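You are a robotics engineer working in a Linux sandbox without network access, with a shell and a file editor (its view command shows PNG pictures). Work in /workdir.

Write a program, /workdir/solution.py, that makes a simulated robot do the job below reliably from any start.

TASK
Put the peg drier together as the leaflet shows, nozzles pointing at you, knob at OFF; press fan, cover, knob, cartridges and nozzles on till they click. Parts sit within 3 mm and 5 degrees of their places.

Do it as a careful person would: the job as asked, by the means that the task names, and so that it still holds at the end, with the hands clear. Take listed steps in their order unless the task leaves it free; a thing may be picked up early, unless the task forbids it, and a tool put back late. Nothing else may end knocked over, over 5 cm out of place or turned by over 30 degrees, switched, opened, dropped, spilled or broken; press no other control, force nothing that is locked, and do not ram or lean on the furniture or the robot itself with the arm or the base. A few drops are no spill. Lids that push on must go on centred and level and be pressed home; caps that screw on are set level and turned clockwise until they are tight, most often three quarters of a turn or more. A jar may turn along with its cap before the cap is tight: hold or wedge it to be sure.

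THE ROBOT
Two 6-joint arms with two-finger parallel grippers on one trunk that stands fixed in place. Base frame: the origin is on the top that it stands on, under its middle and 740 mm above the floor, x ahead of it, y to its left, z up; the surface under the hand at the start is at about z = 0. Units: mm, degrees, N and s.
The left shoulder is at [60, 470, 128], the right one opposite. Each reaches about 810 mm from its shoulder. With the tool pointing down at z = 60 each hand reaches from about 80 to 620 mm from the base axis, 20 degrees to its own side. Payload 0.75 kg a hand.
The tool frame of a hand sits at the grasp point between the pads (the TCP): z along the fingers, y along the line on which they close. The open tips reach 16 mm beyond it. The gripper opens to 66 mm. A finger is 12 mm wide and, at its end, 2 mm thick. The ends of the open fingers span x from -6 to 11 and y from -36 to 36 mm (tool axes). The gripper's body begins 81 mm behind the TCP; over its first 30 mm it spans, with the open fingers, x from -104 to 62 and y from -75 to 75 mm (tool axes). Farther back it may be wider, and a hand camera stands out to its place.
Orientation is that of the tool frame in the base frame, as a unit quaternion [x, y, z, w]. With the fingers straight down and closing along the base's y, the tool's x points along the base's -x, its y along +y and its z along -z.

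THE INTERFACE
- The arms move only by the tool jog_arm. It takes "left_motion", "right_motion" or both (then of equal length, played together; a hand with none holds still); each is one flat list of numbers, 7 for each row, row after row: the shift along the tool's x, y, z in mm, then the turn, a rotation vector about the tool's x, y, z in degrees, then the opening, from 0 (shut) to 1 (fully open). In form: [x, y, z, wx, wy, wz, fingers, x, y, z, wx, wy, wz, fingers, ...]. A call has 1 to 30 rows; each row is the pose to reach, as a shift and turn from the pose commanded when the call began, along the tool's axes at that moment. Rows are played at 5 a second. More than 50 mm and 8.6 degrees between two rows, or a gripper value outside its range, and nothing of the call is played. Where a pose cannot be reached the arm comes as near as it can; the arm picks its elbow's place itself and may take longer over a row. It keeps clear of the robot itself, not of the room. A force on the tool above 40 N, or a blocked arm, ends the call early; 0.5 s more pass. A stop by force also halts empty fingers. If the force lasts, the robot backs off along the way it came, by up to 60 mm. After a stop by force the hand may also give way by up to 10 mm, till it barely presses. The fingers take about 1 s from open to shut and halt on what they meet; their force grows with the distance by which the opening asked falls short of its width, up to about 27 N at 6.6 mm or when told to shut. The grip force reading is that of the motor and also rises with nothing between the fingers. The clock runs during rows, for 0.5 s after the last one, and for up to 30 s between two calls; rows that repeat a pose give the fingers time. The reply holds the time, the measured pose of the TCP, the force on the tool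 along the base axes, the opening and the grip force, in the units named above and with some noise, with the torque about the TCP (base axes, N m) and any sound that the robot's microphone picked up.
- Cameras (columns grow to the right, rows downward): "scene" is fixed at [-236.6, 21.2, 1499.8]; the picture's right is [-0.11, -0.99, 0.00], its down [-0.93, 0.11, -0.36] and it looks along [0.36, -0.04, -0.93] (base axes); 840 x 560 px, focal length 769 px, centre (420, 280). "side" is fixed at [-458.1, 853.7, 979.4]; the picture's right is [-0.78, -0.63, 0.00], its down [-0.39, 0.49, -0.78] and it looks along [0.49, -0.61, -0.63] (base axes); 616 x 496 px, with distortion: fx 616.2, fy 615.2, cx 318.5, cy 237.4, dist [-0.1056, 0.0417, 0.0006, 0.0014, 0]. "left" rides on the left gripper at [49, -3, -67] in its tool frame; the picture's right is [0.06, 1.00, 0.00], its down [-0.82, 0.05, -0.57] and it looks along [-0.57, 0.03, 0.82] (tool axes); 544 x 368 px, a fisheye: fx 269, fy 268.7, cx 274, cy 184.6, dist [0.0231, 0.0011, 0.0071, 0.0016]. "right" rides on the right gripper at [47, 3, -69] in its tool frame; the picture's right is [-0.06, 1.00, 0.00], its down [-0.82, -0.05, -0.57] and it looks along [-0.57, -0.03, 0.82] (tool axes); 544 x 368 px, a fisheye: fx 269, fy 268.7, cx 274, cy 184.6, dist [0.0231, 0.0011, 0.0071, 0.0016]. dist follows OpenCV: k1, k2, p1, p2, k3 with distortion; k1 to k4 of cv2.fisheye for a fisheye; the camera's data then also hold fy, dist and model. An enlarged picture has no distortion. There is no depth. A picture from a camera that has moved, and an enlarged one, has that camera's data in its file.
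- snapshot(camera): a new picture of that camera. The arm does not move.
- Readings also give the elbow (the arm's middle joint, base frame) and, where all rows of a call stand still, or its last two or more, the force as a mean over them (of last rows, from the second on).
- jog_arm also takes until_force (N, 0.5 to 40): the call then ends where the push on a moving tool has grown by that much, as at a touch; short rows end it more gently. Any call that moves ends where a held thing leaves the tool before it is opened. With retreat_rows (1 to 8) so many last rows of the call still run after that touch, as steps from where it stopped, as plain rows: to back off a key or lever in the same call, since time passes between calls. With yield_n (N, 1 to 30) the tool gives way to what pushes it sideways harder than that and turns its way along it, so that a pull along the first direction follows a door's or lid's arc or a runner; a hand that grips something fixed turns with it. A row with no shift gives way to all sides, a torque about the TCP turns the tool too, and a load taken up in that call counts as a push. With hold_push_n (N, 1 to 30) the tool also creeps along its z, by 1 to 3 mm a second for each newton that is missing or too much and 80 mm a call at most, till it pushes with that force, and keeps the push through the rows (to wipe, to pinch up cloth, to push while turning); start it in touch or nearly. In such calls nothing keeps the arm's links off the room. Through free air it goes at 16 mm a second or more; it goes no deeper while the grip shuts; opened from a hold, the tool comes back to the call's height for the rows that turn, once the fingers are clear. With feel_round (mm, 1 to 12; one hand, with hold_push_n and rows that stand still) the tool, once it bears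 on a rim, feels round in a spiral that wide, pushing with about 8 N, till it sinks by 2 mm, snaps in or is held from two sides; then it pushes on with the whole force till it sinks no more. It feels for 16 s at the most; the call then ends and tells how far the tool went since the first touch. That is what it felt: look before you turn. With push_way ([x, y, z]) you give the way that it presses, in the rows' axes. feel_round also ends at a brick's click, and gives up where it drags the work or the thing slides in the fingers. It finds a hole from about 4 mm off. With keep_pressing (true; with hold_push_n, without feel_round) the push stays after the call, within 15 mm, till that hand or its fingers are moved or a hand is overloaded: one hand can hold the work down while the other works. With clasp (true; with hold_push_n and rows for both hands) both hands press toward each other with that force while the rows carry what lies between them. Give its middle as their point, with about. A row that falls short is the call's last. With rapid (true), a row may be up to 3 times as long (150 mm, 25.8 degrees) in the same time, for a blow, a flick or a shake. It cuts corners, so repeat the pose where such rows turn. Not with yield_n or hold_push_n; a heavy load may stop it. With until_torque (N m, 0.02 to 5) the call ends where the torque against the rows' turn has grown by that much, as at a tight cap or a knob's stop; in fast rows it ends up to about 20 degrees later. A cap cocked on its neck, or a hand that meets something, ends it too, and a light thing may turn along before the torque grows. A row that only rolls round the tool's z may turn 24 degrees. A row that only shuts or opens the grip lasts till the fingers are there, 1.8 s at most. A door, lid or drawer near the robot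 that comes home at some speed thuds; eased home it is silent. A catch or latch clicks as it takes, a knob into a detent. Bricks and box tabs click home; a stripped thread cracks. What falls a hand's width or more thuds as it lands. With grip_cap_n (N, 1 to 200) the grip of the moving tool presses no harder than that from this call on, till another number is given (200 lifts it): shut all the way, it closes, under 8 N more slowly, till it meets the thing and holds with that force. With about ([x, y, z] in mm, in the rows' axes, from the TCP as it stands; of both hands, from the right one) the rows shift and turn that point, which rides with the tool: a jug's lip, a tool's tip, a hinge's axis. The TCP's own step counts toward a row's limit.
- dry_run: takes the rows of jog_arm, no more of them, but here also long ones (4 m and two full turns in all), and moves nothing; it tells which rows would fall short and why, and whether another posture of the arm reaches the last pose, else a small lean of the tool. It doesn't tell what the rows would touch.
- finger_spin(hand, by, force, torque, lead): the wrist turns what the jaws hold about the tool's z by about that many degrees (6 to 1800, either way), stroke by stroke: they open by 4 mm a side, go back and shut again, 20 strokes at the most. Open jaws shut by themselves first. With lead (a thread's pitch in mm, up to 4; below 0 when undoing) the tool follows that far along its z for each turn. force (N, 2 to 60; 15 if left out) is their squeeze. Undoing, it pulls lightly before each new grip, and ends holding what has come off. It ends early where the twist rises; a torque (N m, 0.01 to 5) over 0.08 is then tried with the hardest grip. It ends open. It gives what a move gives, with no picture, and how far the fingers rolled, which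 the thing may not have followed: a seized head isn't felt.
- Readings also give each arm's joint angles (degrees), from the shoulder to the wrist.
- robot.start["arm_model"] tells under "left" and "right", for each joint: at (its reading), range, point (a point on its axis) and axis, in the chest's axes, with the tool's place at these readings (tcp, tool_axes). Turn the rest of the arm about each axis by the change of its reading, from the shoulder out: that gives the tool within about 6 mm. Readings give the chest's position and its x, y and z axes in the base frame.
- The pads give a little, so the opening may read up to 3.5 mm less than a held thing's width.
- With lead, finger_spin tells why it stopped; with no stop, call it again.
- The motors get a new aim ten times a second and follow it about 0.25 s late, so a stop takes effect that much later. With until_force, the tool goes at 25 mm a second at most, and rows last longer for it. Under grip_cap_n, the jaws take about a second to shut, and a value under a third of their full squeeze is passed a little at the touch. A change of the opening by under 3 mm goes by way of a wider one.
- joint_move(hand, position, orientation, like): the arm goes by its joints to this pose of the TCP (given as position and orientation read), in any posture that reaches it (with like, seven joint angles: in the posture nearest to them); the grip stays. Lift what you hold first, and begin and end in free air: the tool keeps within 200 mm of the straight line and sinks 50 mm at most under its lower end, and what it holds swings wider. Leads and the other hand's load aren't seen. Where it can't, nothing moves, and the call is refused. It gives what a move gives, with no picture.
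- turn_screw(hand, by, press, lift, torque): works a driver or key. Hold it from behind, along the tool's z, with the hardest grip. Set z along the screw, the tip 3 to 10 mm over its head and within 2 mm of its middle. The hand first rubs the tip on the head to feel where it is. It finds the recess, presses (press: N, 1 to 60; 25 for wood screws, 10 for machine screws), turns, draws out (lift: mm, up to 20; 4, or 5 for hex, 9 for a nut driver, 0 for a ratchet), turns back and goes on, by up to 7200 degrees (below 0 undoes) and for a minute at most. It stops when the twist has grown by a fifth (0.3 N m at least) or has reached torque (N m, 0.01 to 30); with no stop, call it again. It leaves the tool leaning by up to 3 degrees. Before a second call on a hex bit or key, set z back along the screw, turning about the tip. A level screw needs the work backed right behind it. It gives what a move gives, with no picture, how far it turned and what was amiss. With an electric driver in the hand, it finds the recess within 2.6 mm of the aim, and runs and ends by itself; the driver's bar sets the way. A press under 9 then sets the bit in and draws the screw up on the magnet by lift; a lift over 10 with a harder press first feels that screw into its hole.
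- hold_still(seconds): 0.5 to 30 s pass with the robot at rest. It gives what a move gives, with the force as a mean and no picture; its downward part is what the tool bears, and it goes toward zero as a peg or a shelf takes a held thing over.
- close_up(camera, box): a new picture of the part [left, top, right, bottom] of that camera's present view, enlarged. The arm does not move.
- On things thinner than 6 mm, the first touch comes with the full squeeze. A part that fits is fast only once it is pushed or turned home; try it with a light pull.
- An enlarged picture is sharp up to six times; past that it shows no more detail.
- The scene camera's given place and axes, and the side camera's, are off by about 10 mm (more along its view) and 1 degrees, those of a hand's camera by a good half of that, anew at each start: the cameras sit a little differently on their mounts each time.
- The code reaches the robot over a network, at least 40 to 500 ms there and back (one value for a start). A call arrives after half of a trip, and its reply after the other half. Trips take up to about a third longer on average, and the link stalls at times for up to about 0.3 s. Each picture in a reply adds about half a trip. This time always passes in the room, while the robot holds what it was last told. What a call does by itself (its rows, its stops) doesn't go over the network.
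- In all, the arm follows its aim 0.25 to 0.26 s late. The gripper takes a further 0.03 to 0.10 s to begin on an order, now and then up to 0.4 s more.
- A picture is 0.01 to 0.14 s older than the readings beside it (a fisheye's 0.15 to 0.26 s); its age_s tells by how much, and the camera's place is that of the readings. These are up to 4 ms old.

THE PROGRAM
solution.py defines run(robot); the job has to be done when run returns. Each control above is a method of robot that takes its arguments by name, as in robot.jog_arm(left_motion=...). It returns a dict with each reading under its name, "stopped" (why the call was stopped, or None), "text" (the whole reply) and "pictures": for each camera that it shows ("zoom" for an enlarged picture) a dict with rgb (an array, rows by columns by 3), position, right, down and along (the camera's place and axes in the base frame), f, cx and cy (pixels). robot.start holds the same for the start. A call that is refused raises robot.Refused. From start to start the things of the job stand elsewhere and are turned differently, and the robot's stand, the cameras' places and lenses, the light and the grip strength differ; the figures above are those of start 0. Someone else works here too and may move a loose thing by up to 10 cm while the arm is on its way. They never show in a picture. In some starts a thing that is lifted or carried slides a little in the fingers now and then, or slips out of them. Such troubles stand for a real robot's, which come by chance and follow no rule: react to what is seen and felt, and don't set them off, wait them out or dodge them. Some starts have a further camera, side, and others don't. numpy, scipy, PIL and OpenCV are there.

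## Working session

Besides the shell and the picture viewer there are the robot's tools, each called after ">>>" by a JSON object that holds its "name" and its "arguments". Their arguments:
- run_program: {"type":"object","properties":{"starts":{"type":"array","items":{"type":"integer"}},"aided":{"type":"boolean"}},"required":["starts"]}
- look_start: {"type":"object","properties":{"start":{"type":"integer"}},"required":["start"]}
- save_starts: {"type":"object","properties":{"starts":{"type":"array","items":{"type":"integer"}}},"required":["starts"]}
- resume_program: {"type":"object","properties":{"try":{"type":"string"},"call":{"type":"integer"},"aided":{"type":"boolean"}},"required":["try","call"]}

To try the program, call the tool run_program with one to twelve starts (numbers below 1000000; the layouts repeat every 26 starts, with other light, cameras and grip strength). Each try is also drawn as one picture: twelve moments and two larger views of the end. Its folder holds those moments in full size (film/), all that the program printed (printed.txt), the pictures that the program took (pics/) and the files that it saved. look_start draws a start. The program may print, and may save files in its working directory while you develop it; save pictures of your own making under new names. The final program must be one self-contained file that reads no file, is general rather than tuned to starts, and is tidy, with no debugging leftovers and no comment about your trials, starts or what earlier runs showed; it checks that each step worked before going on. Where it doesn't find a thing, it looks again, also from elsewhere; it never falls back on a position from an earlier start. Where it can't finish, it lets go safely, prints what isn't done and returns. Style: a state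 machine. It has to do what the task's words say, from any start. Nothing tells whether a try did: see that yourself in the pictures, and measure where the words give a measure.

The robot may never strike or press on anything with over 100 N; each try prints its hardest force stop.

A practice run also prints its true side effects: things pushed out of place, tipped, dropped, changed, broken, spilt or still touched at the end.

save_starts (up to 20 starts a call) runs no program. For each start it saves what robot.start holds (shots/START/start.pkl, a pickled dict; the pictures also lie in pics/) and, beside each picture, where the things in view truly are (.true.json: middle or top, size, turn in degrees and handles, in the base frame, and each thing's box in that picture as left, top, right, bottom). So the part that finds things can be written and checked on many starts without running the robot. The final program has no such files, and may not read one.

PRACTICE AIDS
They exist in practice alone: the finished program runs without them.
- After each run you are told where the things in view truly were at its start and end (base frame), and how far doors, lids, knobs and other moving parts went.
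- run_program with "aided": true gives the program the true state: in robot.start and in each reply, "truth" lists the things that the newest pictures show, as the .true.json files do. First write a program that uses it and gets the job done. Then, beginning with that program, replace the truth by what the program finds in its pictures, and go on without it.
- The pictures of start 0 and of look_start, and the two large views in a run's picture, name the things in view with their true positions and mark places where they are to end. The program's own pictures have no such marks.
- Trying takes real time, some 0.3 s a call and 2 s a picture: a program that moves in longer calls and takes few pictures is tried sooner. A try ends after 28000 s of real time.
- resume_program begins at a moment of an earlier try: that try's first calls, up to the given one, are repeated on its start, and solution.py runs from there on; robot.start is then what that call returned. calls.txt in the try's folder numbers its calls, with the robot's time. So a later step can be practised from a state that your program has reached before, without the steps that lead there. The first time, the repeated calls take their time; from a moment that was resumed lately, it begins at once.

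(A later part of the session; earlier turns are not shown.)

```bash
cd /workdir && sed -n '1,60p' runs/005_start2/printed.txt | cut -c1-220; head -5 runs/005_start2/calls.txt
```

```text
--- up20 0.56 [] None
time_s: 0.8
left_position: [396.6, 469.8, 270.5]
left_orientation: [0.0, 1.0, 0.002, -0.006]
left_ft_force: [1.8, 0.2, 1.9]
left_ft_torque: [-0.04, 0.19, -0.02]
left_opening: 66.1
left_gripper_force: 0.0
left_joint angles: [0.1, -3.4, 0.0, 85.9, -0.2, 98.2, 0.1]
left_elbow: [102.8, 470.1, 430.0]
right_position: [350.7, -377.4, 294.9]
right_orientation: [-0.001, 1.0, -0.002, -0.004]
right_ft_force: [-8.6, -2.0, -7.3]
right_ft_torque: [0.18, -0.19, 0.04]
right_opening: 65.8
right_gripper_force: 0.1
right_joint angles: [17.7, -8.7, 0.0, 87.0, 0.0, 102.3, 17.6]
right_elbow: [73.5, -462.9, 434.6]
right joints allow a turn about the tool's z of: [150.0, -190.0]
chest position: [0.1, 0.1, 127.7]
chest axes: [[1.0, 0.0, 0.0], [0.0, 1.0, 0.0], [0.0, 0.0, 1.0]]
['stopped', 'text', 'time_s', 'left_position', 'left_orientation', 'left_ft_force', 'left_ft_torque', 'left_opening', 'left_gripper_force', 'left_joint angles', 'left_elbow', 'right_position', 'right_orientation', 'right
hold 1.2 2.3 [350.8, -377.3, 295.4] [-0.001, 1.0, -0.002, -0.005] [17.7, -8.7, 0.0, 86.8, 0.0, 102.5, 17.6] [-7.8, -2.3, -7.2] None []
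hold 1.12 3.9 [350.9, -377.3, 295.6] [-0.001, 1.0, -0.002, -0.004] [17.7, -8.6, 0.0, 86.8, 0.0, 102.5, 17.6] [-6.9, -2.7, -6.1] None []
hold 1.06 5.4 [351.0, -377.3, 295.8] [-0.001, 1.0, -0.002, -0.004] [17.7, -8.6, 0.0, 86.7, 0.0, 102.5, 17.6] [-5.8, -1.8, -3.8] None []
y10 1.47 6.2 [350.0, -367.3, 295.3] [-0.003, 1.0, -0.003, -0.005] [19.5, -8.1, 0.0, 86.3, 0.0, 102.6, 19.2] [-8.9, -3.2, -8.6] None []
y10 0.63 6.9 [350.5, -357.4, 295.3] [-0.002, 1.0, -0.003, -0.005] [21.2, -7.4, 0.0, 85.5, 0.0, 102.6, 20.9] [-8.3, -3.8, -7.4] None []
y-10 0.53 7.7 [352.8, -364.6, 295.7] [-0.001, 1.0, -0.003, -0.006] [19.8, -7.4, 0.0, 85.4, 0.0, 102.8, 19.7] [1.7, 0.5, -0.6] None []
y-10 0.57 8.5 [354.7, -373.9, 294.1] [-0.002, 1.0, -0.004, -0.009] [18.1, -7.4, 0.0, 85.8, 0.0, 102.8, 17.8] [11.5, 3.7, 5.2] None []
y1 0.82 9.3 [354.9, -374.4, 294.1] [-0.002, 1.0, -0.003, -0.01] [17.9, -7.4, 0.0, 85.8, 0.1, 102.8, 17.7] [8.3, 3.3, 4.7] None []
y1 0.6 10.0 [354.7, -374.1, 294.1] [-0.002, 1.0, -0.003, -0.01] [17.9, -7.5, 0.0, 85.8, 0.1, 102.8, 17.7] [6.7, 2.0, 2.1] None []
y1 0.6 10.8 [354.5, -373.9, 293.9] [-0.002, 1.0, -0.003, -0.01] [18.0, -7.5, 0.0, 85.9, 0.1, 102.8, 17.8] [3.5, 0.7, -1.0] None []
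y1 1.35 11.5 [353.9, -372.6, 294.2] [-0.002, 1.0, -0.003, -0.01] [18.2, -7.5, 0.0, 85.9, 0.1, 102.8, 18.0] [1.9, -0.2, -1.4] None []
y1 0.52 12.3 [353.8, -372.4, 294.3] [-0.002, 1.0, -0.003, -0.01] [18.3, -7.5, 0.0, 85.8, 0.1, 102.8, 18.1] [3.5, 0.7, 0.2] None []
y1 0.55 13.1 [353.6, -372.1, 294.3] [-0.002, 1.0, -0.003, -0.01] [18.4, -7.5, 0.0, 85.9, 0.1, 102.8, 18.1] [7.2, 1.2, 3.2] None []
y-1 0.53 13.8 [353.6, -372.1, 294.3] [-0.002, 1.0, -0.003, -0.01] [18.4, -7.5, 0.0, 85.9, 0.1, 102.8, 18.1] [5.9, 1.7, 4.0] None []
y-1 0.43 14.6 [353.5, -372.1, 294.3] [-0.002, 1.0, -0.003, -0.01] [18.4, -7.5, 0.0, 85.9, 0.1, 102.8, 18.1] [7.4, 1.9, 3.7] None []
y-1 0.44 15.3 [353.5, -372.1, 294.3] [-0.002, 1.0, -0.003, -0.01] [18.4, -7.5, 0.0, 85.9, 0.1, 102.8, 18.1] [5.5, 1.3, 0.7] None []
y-1 0.65 16.1 [353.6, -372.8, 294.3] [-0.002, 1.0, -0.003, -0.01] [18.2, -7.5, 0.0, 85.9, 0.1, 102.8, 18.0] [6.3, 2.4, 0.8] None []
y-1 1.18 16.8 [354.0, -373.7, 294.4] [-0.002, 1.0, -0.003, -0.01] [18.1, -7.6, 0.0, 85.9, 0.1, 102.8, 17.9] [6.3, 2.1, 2.0] None []
y-1 0.6 17.6 [354.0, -374.7, 294.1] [-0.002, 1.0, -0.003, -0.01] [17.9, -7.6, 0.0, 85.9, 0.1, 102.9, 17.7] [5.6, 2.9, 2.1] None []
z10 0.6 18.3 [354.3, -375.5, 285.0] [-0.002, 1.0, -0.003, -0.012] [17.7, -7.8, 0.0, 87.9, 0.1, 101.3, 17.5] [11.2, 4.4, 7.3] None []
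z-10 0.71 19.1 [352.3, -376.0, 292.5] [-0.002, 1.0, -0.004, -0.013] [17.7, -7.8, 0.0, 86.5, 0.1, 102.9, 17.5] [-2.7, 0.3, -7.0] None []
z1 0.6 19.8 [352.3, -376.0, 292.8] [-0.002, 1.0, -0.003, -0.012] [17.7, -7.8, 0.0, 86.4, 0.1, 102.9, 17.5] [-2.0, -0.4, -4.0] None []
z1 0.58 20.6 [352.3, -376.0, 293.0] [-0.002, 1.0, -0.003, -0.012] [17.7, -7.8, 0.0, 86.4, 0.1, 102.9, 17.5] [1.3, 0.2, 0.1] None []
z1 0.63 21.3 [353.3, -375.9, 293.3] [-0.002, 1.0, -0.002, -0.01] [17.7, -7.8, 0.0, 86.4, 0.1, 102.6, 17.5] [8.1, 2.5, 5.1] None []
z1 1.1 22.1 [353.8, -375.5, 292.3] [-0.002, 1.0, -0.002, -0.009] [17.7, -7.8, 0.0, 86.5, 0.1, 102.4, 17.5] [8.2, 2.5, 6.4] None []
z1 0.61 22.8 [353.7, -375.6, 291.3] [-0.002, 1.0, -0.002, -0.01] [17.7, -7.8, 0.0, 86.8, 0.1, 102.3, 17.5] [8.4, 1.5, 7.0] None []
z1 0.59 23.6 [354.0, -375.4, 289.7] [-0.002, 1.0, -0.002, -0.011] [17.7, -7.9, 0.0, 87.1, 0.1, 102.0, 17.5] [8.6, 2.7, 6.1] None []
z-1 0.49 24.3 [353.9, -375.4, 289.6] [-0.002, 1.0, -0.002, -0.011] [17.7, -7.9, 0.0, 87.1, 0.1, 101.9, 17.5] [7.4, 2.5, 4.5] None []
z-1 0.54 25.1 [353.9, -375.4, 289.6] [-0.002, 1.0, -0.002, -0.011] [17.7, -7.9, 0.0, 87.1, 0.1, 101.9, 17.5] [4.1, 0.5, 0.7] None []
z-1 0.67 25.8 [352.7, -375.9, 289.6] [-0.002, 1.0, -0.003, -0.012] [17.7, -7.9, 0.0, 87.1, 0.1, 102.2, 17.5] [-1.5, -1.2, -4.3] None []
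z-1 0.54 26.6 [352.2, -376.3, 290.5] [-0.002, 1.0, -0.003, -0.013] [17.7, -7.9, 0.0, 87.0, 0.1, 102.5, 17.5] [-1.3, -1.5, -7.4] None []
z-1 1.09 27.3 [352.4, -376.1, 292.3] [-0.002, 1.0, -0.003, -0.012] [17.7, -7.9, 0.0, 86.7, 0.1, 102.7, 17.5] [-2.3, -1.2, -7.5] None []
z-1 0.45 28.1 [352.2, -376.1, 293.1] [-0.002, 1.0, -0.003, -0.011] [17.7, -7.9, 0.0, 86.5, 0.1, 102.8, 17.5] [-4.3, -1.5, -7.7] None []
--- snap 1.3 ['right'] None
taken
--- cu 1.14 ['zoom'] None
1.76 times; it has an f, cx and cy of its own
{'position': array([ 306.5, -372.3,  362. ]), 'right': array([ 0.0571,  0.9984, -0.0062]), 'down': array([ 0.8299, -0.044 ,  0.5561]), 'along': array([ 0.5549, -0.037 , -0.8311]), 'f': 473.1, 'cx': 269.5, 'cy': 303.2, 'a
1 0.8 s jog_arm
2 2.3 s hold_still
3 3.9 s hold_still
4 5.4 s hold_still
5 6.2 s jog_arm
```

```bash
cd /workdir && ls runs/005_start2/pics && python3 -c "
import cv2,numpy as np,glob
a=cv2.imread(sorted(glob.glob('runs/005_start2/pics/*right.png'))[-1]);b=cv2.imread(glob.glob('runs/005_start2/pics/*zoom.png')[0])
cv2.imwrite('v/a.png',np.hstack([np.vstack([a,np.zeros((176,544,3),'u1')]),b]))"
```

```text
000_left.json
000_left.png
000_right.json
000_right.png
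000_scene.json
000_scene.png
000_side.json
000_side.png
040_right.json
040_right.png
041_zoom.json
041_zoom.png
```

View /workdir/v/a.png

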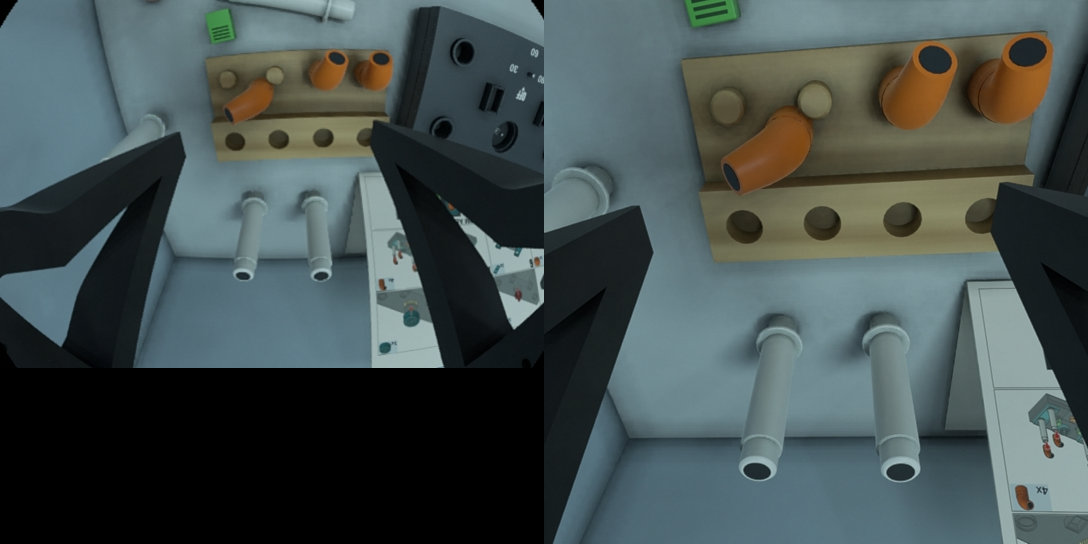

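```bash
cd /workdir && mkdir -p dev && cat > dev/k0.py <<'E'
import numpy as np, pickle, cv2
from scipy.spatial.transform import Rotation as Rot
D=np.pi/180
def rx(a): c,s=np.cos(a),np.sin(a); return np.array([[1,0,0],[0,c,-s],[0,s,c]])
def ry(a): c,s=np.cos(a),np.sin(a); return np.array([[c,0,s],[0,1,0],[-s,0,c]])
def rz(a): c,s=np.cos(a),np.sin(a); return np.array([[c,-s,0],[s,c,0],[0,0,1]])
def T(R=np.eye(3),p=(0,0,0)):
    M=np.eye(4); M[:3,:3]=R; M[:3,3]=p; return M
def inv(M): return T(M[:3,:3].T,-M[:3,:3].T@M[:3,3])
def rv(R): return Rot.from_matrix(R).as_rotvec()
def ex(v): return Rot.from_rotvec(v).as_matrix()
SH={'left':np.array([60,470,128.]),'right':np.array([60,-470,128.])}
SG={'left':np.array([-1,1,1,-1,1,-1]),'right':np.ones(6)}
UP=np.array([59.55,0,300]); L2=300; L3=199.8
LO=np.array([-175,-104,2,-175,-105,-175])*D; HI=np.array([175,70,178,175,126,175])*D
def fk(s,q):
    R=rz(q[0])@ry(q[1]); e=SH[s]+R@UP; R=R@ry(q[2]); w=e+R[:,2]*L2
    R=R@rz(q[3])@ry(q[4])@rz(q[5]); return T(R,w+R[:,2]*L3)
def ik(s,M,flip=False):
    w=M[:3,3]-M[:3,2]*L3-SH[s]; a=np.arctan2(w[1],w[0]); r=np.hypot(w[0],w[1]); d=np.hypot(r,w[2]); L1=np.linalg.norm(UP)
    c=(d*d-L1*L1-L2*L2)/(2*L1*L2)
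    if abs(c)>1: return None
    b=np.arccos(c); o=np.arctan2(UP[0],UP[2])
    u=np.arctan2(r,w[2])-np.arctan2(L2*np.sin(b),L1+L2*np.cos(b))
    q1=u-o; q2=b+o
    W=(rz(a)@ry(q1+q2)).T@M[:3,:3]; k=-1 if flip else 1
    return np.array([a,q1,q2,np.arctan2(k*W[1,2],k*W[0,2]),k*np.arccos(np.clip(W[2,2],-1,1)),np.arctan2(k*W[2,1],-k*W[2,0])])
def pose(r,s): return T(Rot.from_quat(r[s+'_orientation']).as_matrix(),r[s+'_position'])
def joints(r,s): return np.array(r[s+'_joint angles'])[[0,1,3,4,5,6]]*D*SG[s]
def campose(p): 
    R=np.stack([p['right'],p['down'],p['along']],1); U,_,V=np.linalg.svd(R); return T(U@V,p['position'])
class Bot:
    def __init__(s,robot):
        s.r=robot; s.last=robot.start; s.log=[('start',{},robot.start)]
        s.cmd={h:pose(robot.start,h) for h in SH}; s.op={h:1.0 for h in SH}
    def call(s,n,**k):
        r=getattr(s.r,n)(**k); s.log.append((n,k,r))
        if 'left_position' in r: s.last=r
        return r
    def save(s): pickle.dump(s.log,open('log.pkl','wb'))
    def jm(s,h,M):
        r=s.call('joint_move',hand=h,position=list(M[:3,3]),orientation=list(Rot.from_matrix(M[:3,:3]).as_quat())); s.cmd[h]=M.copy(); return r
    def rows(s,h,Ms,op=None,**k):
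        if op is not None: s.op[h]=op
        while len(Ms):
            out=[]; C=inv(s.cmd[h]); n=0
            for M in Ms[:30]:
                X=C@M; v=rv(X[:3,:3])
                if n and np.linalg.norm(v)>160*D: break
                out+=[*X[:3,3],*(v/D),s.op[h]]; n+=1
            r=s.call('jog_arm',**{h+'_motion':[float(x) for x in out]},**k)
            s.cmd[h]=Ms[n-1].copy(); Ms=Ms[n:]
            if r['stopped']: print('STOP',r['stopped']); break
        return r
    def line(s,h,M,step=45,op=None,hold=0,**k):
        A=s.cmd[h]; v=rv(A[:3,:3].T@M[:3,:3]); d=M[:3,3]-A[:3,3]
        n=int(max(1,np.ceil(np.linalg.norm(d)/step),np.ceil(np.linalg.norm(v)/(8*D))))
        Ms=[T(A[:3,:3]@ex(v*t),A[:3,3]+d*t) for t in np.arange(1,n+1)/n]
        return s.rows(h,Ms+[M]*hold,op,**k)
    def jpath(s,h,q,hold=1):
        a=ik(h,s.cmd[h]); n=1
        while True:
            Ms=[fk(h,a+(q-a)*t) for t in np.arange(n+1)/n]
            if all(np.linalg.norm(A[:3,3]-B[:3,3])<48 and np.linalg.norm(rv(A[:3,:3].T@B[:3,:3]))<8.3*D for A,B in zip(Ms,Ms[1:])): break
            n+=1
        return s.rows(h,Ms[1:]+[Ms[-1]]*hold)
DOWN=ry(np.pi)
E
cat > solution.py <<'E'
import sys; sys.path.insert(0,'/workdir/dev')
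from k0 import *
import time
def run(robot):
    b=Bot(robot); st=robot.start; print('t0',time.time())
    base=[t for t in st['truth'] if 'base' in t['name']] if isinstance(st['truth'],list) else None
    c=np.array(base[0]['centre']); c[2]=70
    rng=np.random.default_rng(1)
    CAM={h:inv(pose(st,h))@campose(st['pictures'][h]) for h in SH}
    print(CAM)
    park={h:T(DOWN,[300,SH[h][1]*0.95,300]) for h in SH}
    for h in SH:
        M=b.cmd[h].copy(); M[2,3]=max(M[2,3],280); b.line(h,M); b.jm(h,park[h])
    b.call('snapshot',camera='scene')
    for h in ('right','left'):
        n=0
        while n<22:
            R=ex(np.append(rng.normal(0,0.45,2),0))@rz(rng.uniform(-np.pi,np.pi))@DOWN
            if R[2,2]>-0.6: continue
            d=rng.uniform(230,380); ax=R@ex(np.array([0,-0.52,0]))[:,2]
            M=T(R,c+rng.normal(0,20,3)*[1,1,0]-ax*d-R@CAM[h][:3,3])
            q=ik(h,M)
            if q is None or (q<LO+.1).any() or (q>HI-.1).any() or q[4]<0.4 or abs(q[3])>1.3 or q[2]<0.5: continue
            if M[2,3]<215 or M[0,3]>430 or M[0,3]<170: continue
            a=ik(h,b.cmd[h])
            P=np.array([fk(h,a+(q-a)*t)[:3,3] for t in np.linspace(0,1,12)])
            if P[:,2].min()<205 or P[:,0].max()>440: continue
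            b.jpath(h,q,2); b.call('snapshot',camera=h); n+=1
            if n%4==0: b.call('close_up',camera=h,box=[120,20,430,330])
        b.jpath(h,ik(h,park[h]))
    b.save(); print('t1',time.time())
E
```

```text
(no output)
```

>>> {"name": "run_program", "arguments": {"starts": [2,15,8,12], "aided": true}}

```text
start 2: the program ran to its end; ended at 186 s after 114 calls; force stops 0; side effects: none; picture: runs/006_start2/film.png
truly, at the start (base frame, mm): peg drier base middle [402.0, -58.0, 38.0], turned -97.0 degrees; air filter middle [546.0, 307.0, 13.0], turned -60.0 degrees; drip tray middle [525.0, 204.0, 8.0], turned -98.0 degrees; drip tray middle [298.0, 223.0, 8.0], turned -162.0 degrees; riser tube middle [582.0, -441.0, 82.0], turned -25.0 degrees; riser tube middle [583.0, -346.0, 82.0], turned 75.0 degrees; riser tube middle [433.0, -575.0, 82.0], turned 99.0 degrees; riser tube middle [282.0, -376.0, 18.0], turned -14.0 degrees; fan wheel middle [334.0, 372.0, 16.0], turned 119.0 degrees; filter cover middle [145.0, 22.0, 13.0], turned -32.0 degrees; timer knob middle [244.0, -264.0, 10.0], turned 165.0 degrees; scent cartridge middle [310.0, -457.0, 9.0], turned -175.0 degrees; scent cartridge middle [195.0, -214.0, 20.0], turned -59.0 degrees; air nozzle middle [370.0, -277.0, 51.0], turned -78.0 degrees; air nozzle middle [370.0, -332.0, 51.0], turned -105.0 degrees; air nozzle middle [403.0, -425.0, 51.0], turned 12.0 degrees
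truly, at the end (base frame, mm): peg drier base middle [402.0, -58.0, 38.0], turned -97.0 degrees; air filter middle [546.0, 307.0, 13.0], turned -60.0 degrees; drip tray middle [525.0, 204.0, 8.0], turned -98.0 degrees; drip tray middle [298.0, 223.0, 8.0], turned -162.0 degrees; riser tube middle [582.0, -441.0, 82.0], turned -25.0 degrees; riser tube middle [583.0, -346.0, 82.0], turned 75.0 degrees; riser tube middle [433.0, -575.0, 82.0], turned 99.0 degrees; riser tube middle [282.0, -376.0, 18.0], turned -14.0 degrees; fan wheel middle [334.0, 372.0, 16.0], turned 119.0 degrees; filter cover middle [145.0, 22.0, 13.0], turned -32.0 degrees; timer knob middle [244.0, -264.0, 10.0], turned 165.0 degrees; scent cartridge middle [310.0, -457.0, 9.0], turned -175.0 degrees; scent cartridge middle [195.0, -214.0, 20.0], turned -59.0 degrees; air nozzle middle [370.0, -277.0, 51.0], turned -78.0 degrees; air nozzle middle [370.0, -332.0, 51.0], turned -105.0 degrees; air nozzle middle [403.0, -425.0, 51.0], turned 12.0 degrees
t0 1797961579.3698106
{'left': array([[ 5.95029798e-02, -8.16374966e-01, -5.74448701e-01,
         4.71246790e+01],
       [ 9.98227823e-01,  4.91128784e-02,  3.36026619e-02,
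        -1.62510700e+00],
       [ 7.80457226e-04, -5.75430134e-01,  8.17850568e-01,
        -6.84465021e+01],
       [ 0.00000000e+00,  0.00000000e+00,  0.00000000e+00,
         1.00000000e+00]]), 'right': array([[-6.04253217e-02, -8.16315235e-01, -5.74437305e-01,
         4.73499008e+01],
       [ 9.98172714e-01, -4.94826016e-02, -3.46800349e-02,
         3.65699879e+00],
       [-1.14811524e-04, -5.75483196e-01,  8.17813596e-01,
        -6.80511077e+01],
       [ 0.00000000e+00,  0.00000000e+00,  0.00000000e+00,
         1.00000000e+00]])}
t1 1797961779.1403081

start 15: the program ran to its end; ended at 215 s after 113 calls; force stops 0; side effects: none; picture: runs/006_start15/film.png
truly, at the start (base frame, mm): peg drier base middle [401.0, -48.0, 38.0], turned -85.0 degrees; air filter middle [421.0, 372.0, 13.0], turned -93.0 degrees; drip tray middle [71.0, 304.0, 8.0], turned -85.0 degrees; drip tray middle [372.0, 233.0, 8.0], turned -167.0 degrees; riser tube middle [542.0, -352.0, 82.0], turned -128.0 degrees; riser tube middle [196.0, -300.0, 82.0], turned 73.0 degrees; riser tube middle [554.0, -498.0, 82.0], turned 135.0 degrees; riser tube middle [371.0, -568.0, 82.0], turned 151.0 degrees; fan wheel middle [177.0, 125.0, 16.0], turned -117.0 degrees; filter cover middle [213.0, 20.0, 13.0], turned 21.0 degrees; timer knob middle [116.0, -130.0, 10.0], turned -76.0 degrees; scent cartridge middle [292.0, -270.0, 20.0], turned 102.0 degrees; scent cartridge middle [201.0, -372.0, 20.0], turned -108.0 degrees; air nozzle middle [178.0, -133.0, 43.0], turned 164.0 degrees; air nozzle middle [370.0, -332.0, 51.0], turned -105.0 degrees; air nozzle middle [310.0, -415.0, 43.0], turned 66.0 degrees
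truly, at the end (base frame, mm): peg drier base middle [401.0, -48.0, 38.0], turned -85.0 degrees; air filter middle [421.0, 372.0, 13.0], turned -93.0 degrees; drip tray middle [71.0, 304.0, 8.0], turned -85.0 degrees; drip tray middle [372.0, 233.0, 8.0], turned -167.0 degrees; riser tube middle [542.0, -352.0, 82.0], turned -128.0 degrees; riser tube middle [196.0, -300.0, 82.0], turned 73.0 degrees; riser tube middle [554.0, -498.0, 82.0], turned 135.0 degrees; riser tube middle [371.0, -568.0, 82.0], turned 151.0 degrees; fan wheel middle [177.0, 125.0, 16.0], turned -117.0 degrees; filter cover middle [213.0, 20.0, 13.0], turned 21.0 degrees; timer knob middle [116.0, -130.0, 10.0], turned -76.0 degrees; scent cartridge middle [292.0, -270.0, 20.0], turned 102.0 degrees; scent cartridge middle [201.0, -372.0, 20.0], turned -108.0 degrees; air nozzle middle [178.0, -133.0, 43.0], turned 164.0 degrees; air nozzle middle [370.0, -332.0, 51.0], turned -105.0 degrees; air nozzle middle [310.0, -415.0, 43.0], turned 66.0 degrees
t0 1797961577.6929455
{'left': array([[ 6.00238900e-02, -8.15669487e-01, -5.75395881e-01,
         4.68013492e+01],
       [ 9.98196263e-01,  4.97196092e-02,  3.36478851e-02,
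        -4.26233135e+00],
       [ 1.16290517e-03, -5.76377696e-01,  8.17182599e-01,
        -6.84686515e+01],
       [ 0.00000000e+00,  0.00000000e+00,  0.00000000e+00,
         1.00000000e+00]]), 'right': array([[-6.10513347e-02, -8.15811329e-01, -5.75086610e-01,
         4.63533768e+01],
       [ 9.98134038e-01, -4.92734988e-02, -3.60633275e-02,
         1.95499170e+00],
       [ 1.08434173e-03, -5.76215235e-01,  8.17297270e-01,
        -6.80616814e+01],
       [ 0.00000000e+00,  0.00000000e+00,  0.00000000e+00,
         1.00000000e+00]])}
t1 1797961795.1273506

start 8: the program ran to its end; ended at 196 s after 116 calls; force stops 0; side effects: none; picture: runs/006_start8/film.png
truly, at the start (base frame, mm): peg drier base middle [361.0, 0.0, 38.0], turned -88.0 degrees; air filter middle [190.0, 395.0, 13.0], turned 105.0 degrees; drip tray middle [282.0, 234.0, 8.0], turned -100.0 degrees; drip tray middle [387.0, 387.0, 8.0], turned -73.0 degrees; riser tube middle [105.0, 27.0, 82.0], turned 160.0 degrees; riser tube middle [486.0, -271.0, 82.0], turned 161.0 degrees; riser tube middle [343.0, -527.0, 82.0], turned -157.0 degrees; riser tube middle [241.0, -375.0, 82.0], turned 136.0 degrees; fan wheel middle [159.0, -59.0, 16.0], turned -1.0 degrees; filter cover middle [23.0, 102.0, 13.0], turned -98.0 degrees; timer knob middle [208.0, -179.0, 10.0], turned -66.0 degrees; scent cartridge middle [546.0, -510.0, 20.0], turned 45.0 degrees; scent cartridge middle [179.0, -352.0, 20.0], turned 177.0 degrees; air nozzle middle [368.0, -281.0, 51.0], turned 31.0 degrees; air nozzle middle [125.0, -297.0, 43.0], turned -74.0 degrees; air nozzle middle [320.0, -346.0, 51.0], turned -82.0 degrees
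truly, at the end (base frame, mm): peg drier base middle [361.0, 0.0, 38.0], turned -88.0 degrees; air filter middle [190.0, 395.0, 13.0], turned 105.0 degrees; drip tray middle [282.0, 234.0, 8.0], turned -100.0 degrees; drip tray middle [387.0, 387.0, 8.0], turned -73.0 degrees; riser tube middle [105.0, 27.0, 82.0], turned 160.0 degrees; riser tube middle [486.0, -271.0, 82.0], turned 161.0 degrees; riser tube middle [343.0, -527.0, 82.0], turned -157.0 degrees; riser tube middle [241.0, -375.0, 82.0], turned 136.0 degrees; fan wheel middle [159.0, -59.0, 16.0], turned -1.0 degrees; filter cover middle [23.0, 102.0, 13.0], turned -98.0 degrees; timer knob middle [208.0, -179.0, 10.0], turned -66.0 degrees; scent cartridge middle [546.0, -510.0, 20.0], turned 45.0 degrees; scent cartridge middle [179.0, -352.0, 20.0], turned 177.0 degrees; air nozzle middle [368.0, -281.0, 51.0], turned 31.0 degrees; air nozzle middle [125.0, -297.0, 43.0], turned -74.0 degrees; air nozzle middle [320.0, -346.0, 51.0], turned -82.0 degrees
t0 1797961579.6760154
{'left': array([[ 5.89602491e-02, -8.16472753e-01, -5.74365678e-01,
         4.81600271e+01],
       [ 9.98258818e-01,  4.92250218e-02,  3.24996779e-02,
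        -3.42570654e+00],
       [ 1.73806154e-03, -5.75281792e-01,  8.17953445e-01,
        -6.82467312e+01],
       [ 0.00000000e+00,  0.00000000e+00,  0.00000000e+00,
         1.00000000e+00]]), 'right': array([[-6.05485707e-02, -8.16018906e-01, -5.74845211e-01,
         4.79171561e+01],
       [ 9.98164302e-01, -4.87048508e-02, -3.59981129e-02,
         2.34681522e+00],
       [ 1.37739050e-03, -5.75969603e-01,  8.17469950e-01,
        -6.82504843e+01],
       [ 0.00000000e+00,  0.00000000e+00,  0.00000000e+00,
         1.00000000e+00]])}
STOP stopped in row 13 (right hand): the arm was blocked (upper arm on something outside); the commanded pose is now the measured one
t1 1797961776.8664606

start 12: the program ran to its end; ended at 192 s after 114 calls; force stops 0; side effects: none; picture: runs/006_start12/film.png
truly, at the start (base frame, mm): peg drier base middle [391.0, -33.0, 38.0], turned -92.0 degrees; air filter middle [267.0, 258.0, 13.0], turned -86.0 degrees; drip tray middle [443.0, 185.0, 8.0], turned -93.0 degrees; drip tray middle [469.0, 332.0, 8.0], turned -80.0 degrees; riser tube middle [121.0, -44.0, 82.0], turned 101.0 degrees; riser tube middle [290.0, -583.0, 82.0], turned -27.0 degrees; riser tube middle [100.0, -315.0, 82.0], turned 151.0 degrees; riser tube middle [207.0, -324.0, 82.0], turned 7.0 degrees; fan wheel middle [213.0, 75.0, 16.0], turned 77.0 degrees; filter cover middle [363.0, 431.0, 13.0], turned -95.0 degrees; timer knob middle [211.0, -215.0, 10.0], turned -129.0 degrees; scent cartridge middle [538.0, -277.0, 20.0], turned -70.0 degrees; scent cartridge middle [306.0, -388.0, 20.0], turned -104.0 degrees; air nozzle middle [277.0, -306.0, 43.0], turned 40.0 degrees; air nozzle middle [369.0, -317.0,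 51.0], turned -101.0 degrees; air nozzle middle [373.0, -381.0, 51.0], turned -78.0 degrees
truly, at the end (base frame, mm): peg drier base middle [391.0, -33.0, 38.0], turned -92.0 degrees; air filter middle [267.0, 258.0, 13.0], turned -86.0 degrees; drip tray middle [443.0, 185.0, 8.0], turned -93.0 degrees; drip tray middle [469.0, 332.0, 8.0], turned -80.0 degrees; riser tube middle [121.0, -44.0, 82.0], turned 101.0 degrees; riser tube middle [290.0, -583.0, 82.0], turned -27.0 degrees; riser tube middle [100.0, -315.0, 82.0], turned 151.0 degrees; riser tube middle [207.0, -324.0, 82.0], turned 7.0 degrees; fan wheel middle [213.0, 75.0, 16.0], turned 77.0 degrees; filter cover middle [363.0, 431.0, 13.0], turned -95.0 degrees; timer knob middle [211.0, -215.0, 10.0], turned -129.0 degrees; scent cartridge middle [538.0, -277.0, 20.0], turned -70.0 degrees; scent cartridge middle [306.0, -388.0, 20.0], turned -104.0 degrees; air nozzle middle [277.0, -306.0, 43.0], turned 40.0 degrees; air nozzle middle [369.0, -317.0, 51.0], turned -101.0 degrees; air nozzle middle [373.0, -381.0, 51.0], turned -78.0 degrees
t0 1797961579.1243784
{'left': array([[ 5.79385998e-02, -8.17961467e-01, -5.72347933e-01,
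         4.80938424e+01],
       [ 9.98320063e-01,  4.72339464e-02,  3.35560197e-02,
        -3.73419588e+00],
       [-4.13279509e-04, -5.73330613e-01,  8.19324012e-01,
        -6.82702578e+01],
       [ 0.00000000e+00,  0.00000000e+00,  0.00000000e+00,
         1.00000000e+00]]), 'right': array([[-6.27151110e-02, -8.16604352e-01, -5.73780574e-01,
         4.79673865e+01],
       [ 9.98031301e-01, -5.09801911e-02, -3.65313830e-02,
         2.46526343e+00],
       [ 5.80243006e-04, -5.74942043e-01,  8.18193932e-01,
        -6.81564546e+01],
       [ 0.00000000e+00,  0.00000000e+00,  0.00000000e+00,
         1.00000000e+00]])}
t1 1797961776.1164408
```

```bash
cd /workdir; grep -H '^t[01]' runs/*/printed.txt
```

```text
runs/006_start12/printed.txt:t0 1797961579.1243784
runs/006_start12/printed.txt:t1 1797961776.1164408
runs/006_start15/printed.txt:t0 1797961577.6929455
runs/006_start15/printed.txt:t1 1797961795.1273506
runs/006_start2/printed.txt:t0 1797961579.3698106
runs/006_start2/printed.txt:t1 1797961779.1403081
runs/006_start8/printed.txt:t0 1797961579.6760154
runs/006_start8/printed.txt:t1 1797961776.8664606
```

```bash
cd /workdir && python3 -c "
import sys; sys.path.insert(0,'dev')
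from k0 import *
L=pickle.load(open('runs/006_start8/log.pkl','rb'))
for i,(n,k,r) in enumerate(L):
    if r.get('stopped'): print(i,r['text'][:100], r['right_joint angles'],r['right_elbow'],r['right_position'],r['right_ft_force'])
E=[]
for n,k,r in L:
    if 'left_position' in r:
        for h in SH:
            M=pose(r,h); q=joints(r,h); X=fk(h,q); E.append([*(X[:3,3]-M[:3,3]),*(rv(X[:3,:3].T@M[:3,:3])/D)])
E=np.array(E); print(E.mean(0).round(2),E.std(0).round(2),abs(E).max(0).round(2))
print([ (n,list(r)) for n,k,r in L if n=='snapshot'][1])
L=pickle.load(open('runs/006_start2/log.pkl','rb'))
Z=[r['pictures']['zoom']['rgb'][:,:,::-1] for n,k,r in L if n=='close_up']
cv2.imwrite('v/a.png',np.vstack([np.hstack(Z[0:3]),np.hstack(Z[5:8])]))
"
```

```text
27 time_s: 40.0
left_position: [300.5, 446.5, 296.2]
left_orientation: [0.002, 1.0, 0.001, -0.008]
left [50.4, -22.2, 0.0, 114.3, -8.4, 42.2, -106.2] [23.2, -515.7, 428.7] [319.8, -186.4, 279.2] [-1.0, -2.8, -6.2]
[-0.    0.04 -0.07  0.   -0.06  0.01] [0.21 0.19 0.23 0.05 0.07 0.07] [0.52 0.56 0.63 0.18 0.2  0.2 ]
('snapshot', ['stopped', 'text', 'taken', 'truth', 'pictures'])
```

View /workdir/v/a.png

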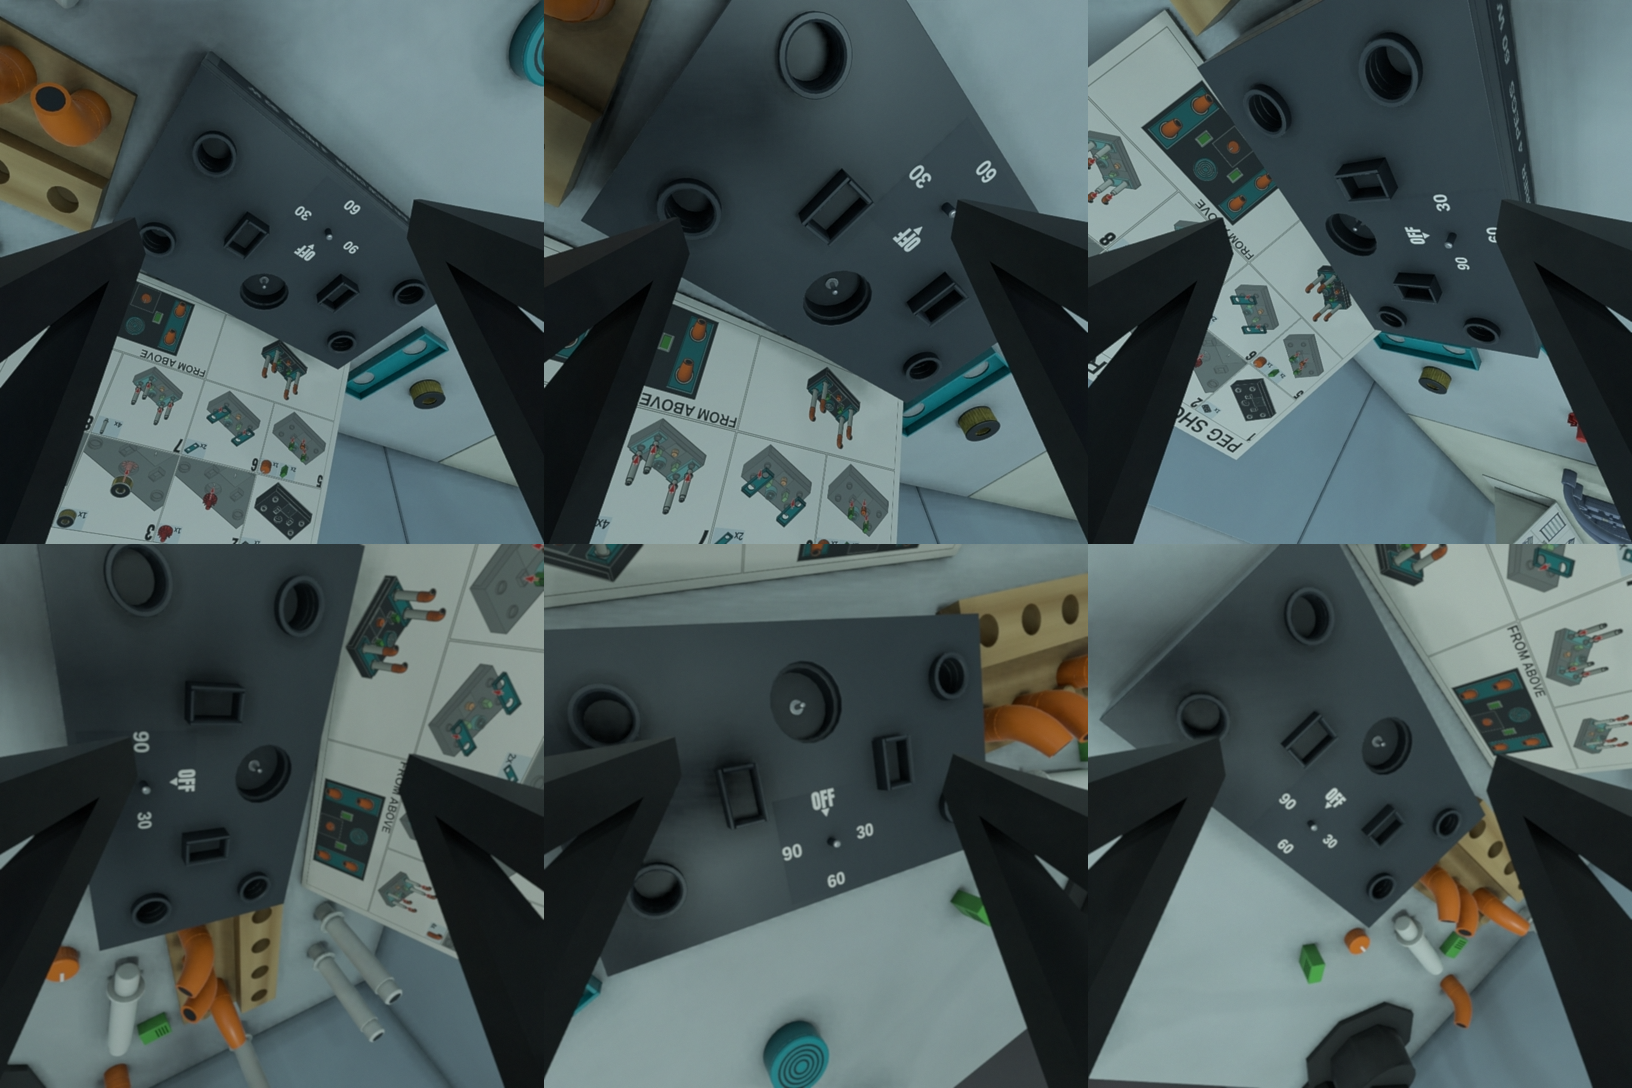

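```bash
cd /workdir && cat > dev/m1.py <<'E'
import sys; sys.path.insert(0,'dev')
from k0 import *
import json
from scipy.optimize import least_squares
from scipy.ndimage import map_coordinates
im=cv2.imread('runs/003_start2/b_zoom.png'); j=json.load(open('runs/003_start2/pics/006_zoom.json'))
K=np.array([[j['f'],0,j['cx']-.5],[0,j['f'],j['cy']-.5],[0,0,1]])
X=np.array([[-160,95,0],[160,95,0],[160,-95,0],[-160,-95,0]],float)
u=np.array([[130,17],[791,124],[743,494],[48,378]],float)
ok,r,t=cv2.solvePnP(X,u,K,None,flags=cv2.SOLVEPNP_IPPE)
print(cv2.projectPoints(X,r,t,K,None)[0][:,0]-u)
M=T(ex(r.ravel()),t.ravel()); print(inv(M)[:3,3]); C=campose(j); print((C@M).round(3))
s=5
xs=np.arange(-170,170,1/s); ys=np.arange(105,-105,-1/s); XX,YY=np.meshgrid(xs,ys)
P=np.stack([XX,YY,0*XX],-1)@M[:3,:3].T+M[:3,3]
o=cv2.remap(im,(K[0,0]*P[...,0]/P[...,2]+K[0,2]).astype('f4'),(K[0,0]*P[...,1]/P[...,2]+K[1,2]).astype('f4'),cv2.INTER_CUBIC)
g=o.mean(2); n,l,st,c=cv2.connectedComponentsWithStats((g>95).astype('u1'))
for i in range(1,n):
    if 30<st[i,4]<5000: print(round(c[i,0]/s-170,2),round(105-c[i,1]/s,2),st[i,2:4]/s,st[i,4]/25)
o=np.clip(o*2.2,0,255).astype('u1')
for x in range(-160,161,20): cv2.line(o,((x+170)*s,0),((x+170)*s,15),(0,255,255)); cv2.putText(o,str(x),((x+170)*s,28),0,.45,(0,255,255))
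for y in range(-100,101,20): cv2.line(o,(0,(105-y)*s),(15,(105-y)*s),(0,255,255)); cv2.putText(o,str(y),(17,(105-y)*s),0,.45,(0,255,255))
cv2.imwrite('v/a.png',o)
E
python3 dev/m1.py
```

```text
[[ 0.39010071  0.23999385]
 [-0.41624509 -0.23665895]
 [ 0.4191171   0.25833061]
 [-0.39150898 -0.26160453]]
[  31.40746844 -508.9100052  1086.9836569 ]
[[-1.31000e-01  9.91000e-01  1.00000e-03  4.13984e+02]
 [-9.91000e-01 -1.31000e-01 -1.80000e-02 -5.27830e+01]
 [-1.80000e-02 -3.00000e-03  1.00000e+00  5.27040e+01]
 [ 0.00000e+00  0.00000e+00  0.00000e+00  1.00000e+00]]
-159.0 101.9 [23.6  7. ] 115.72
147.76 104.29 [3.4 1.6] 2.72
-162.06 95.56 [22.6  8.4] 81.76
154.87 96.39 [13.4  2.6] 8.52
82.01 96.26 [4.8 0.6] 1.72
138.22 96.22 [11.6  0.8] 5.04
-0.24 40.66 [2.2 1.6] 2.72
-161.32 30.6 [0.8 6.6] 2.44
-0.15 31.52 [6.8 2.8] 4.96
-161.31 20.45 [0.8 4.6] 1.84
-161.3 12.98 [0.8 9.4] 2.96
-161.31 -3.08 [0.8 4.4] 1.56
-161.36 -12.07 [0.6 8.6] 3.36
-6.38 -20.09 [ 6.2 12.8] 64.88
-0.35 -19.37 [ 5.4 12.8] 44.6
5.32 -19.35 [ 5.2 12.8] 45.16
-161.35 -24.26 [0.8 6.2] 2.44
-0.49 -29.25 [6.2 5.8] 19.76
-161.39 -32.43 [0.8 8.6] 4.0
-161.4 -41.48 [1.  9.2] 4.04
-1.03 -47.46 [3.8 4.6] 13.2
-34.7 -51.45 [6.6 9.8] 41.4
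-27.29 -51.54 [6.6 9.8] 39.44
26.24 -51.71 [6.8 9.8] 36.68
33.45 -51.66 [6.6 9.8] 38.6
-161.49 -56.36 [ 1.6 17.6] 9.6
-164.66 -57.32 [2.6 1.8] 2.6
-169.07 -82.53 [ 3.  12.8] 18.16
-4.72 -82.42 [ 6.6 10. ] 41.08
2.92 -82.26 [6.4 9.8] 39.12
-169.48 -92.15 [1.6 2.8] 2.28
```

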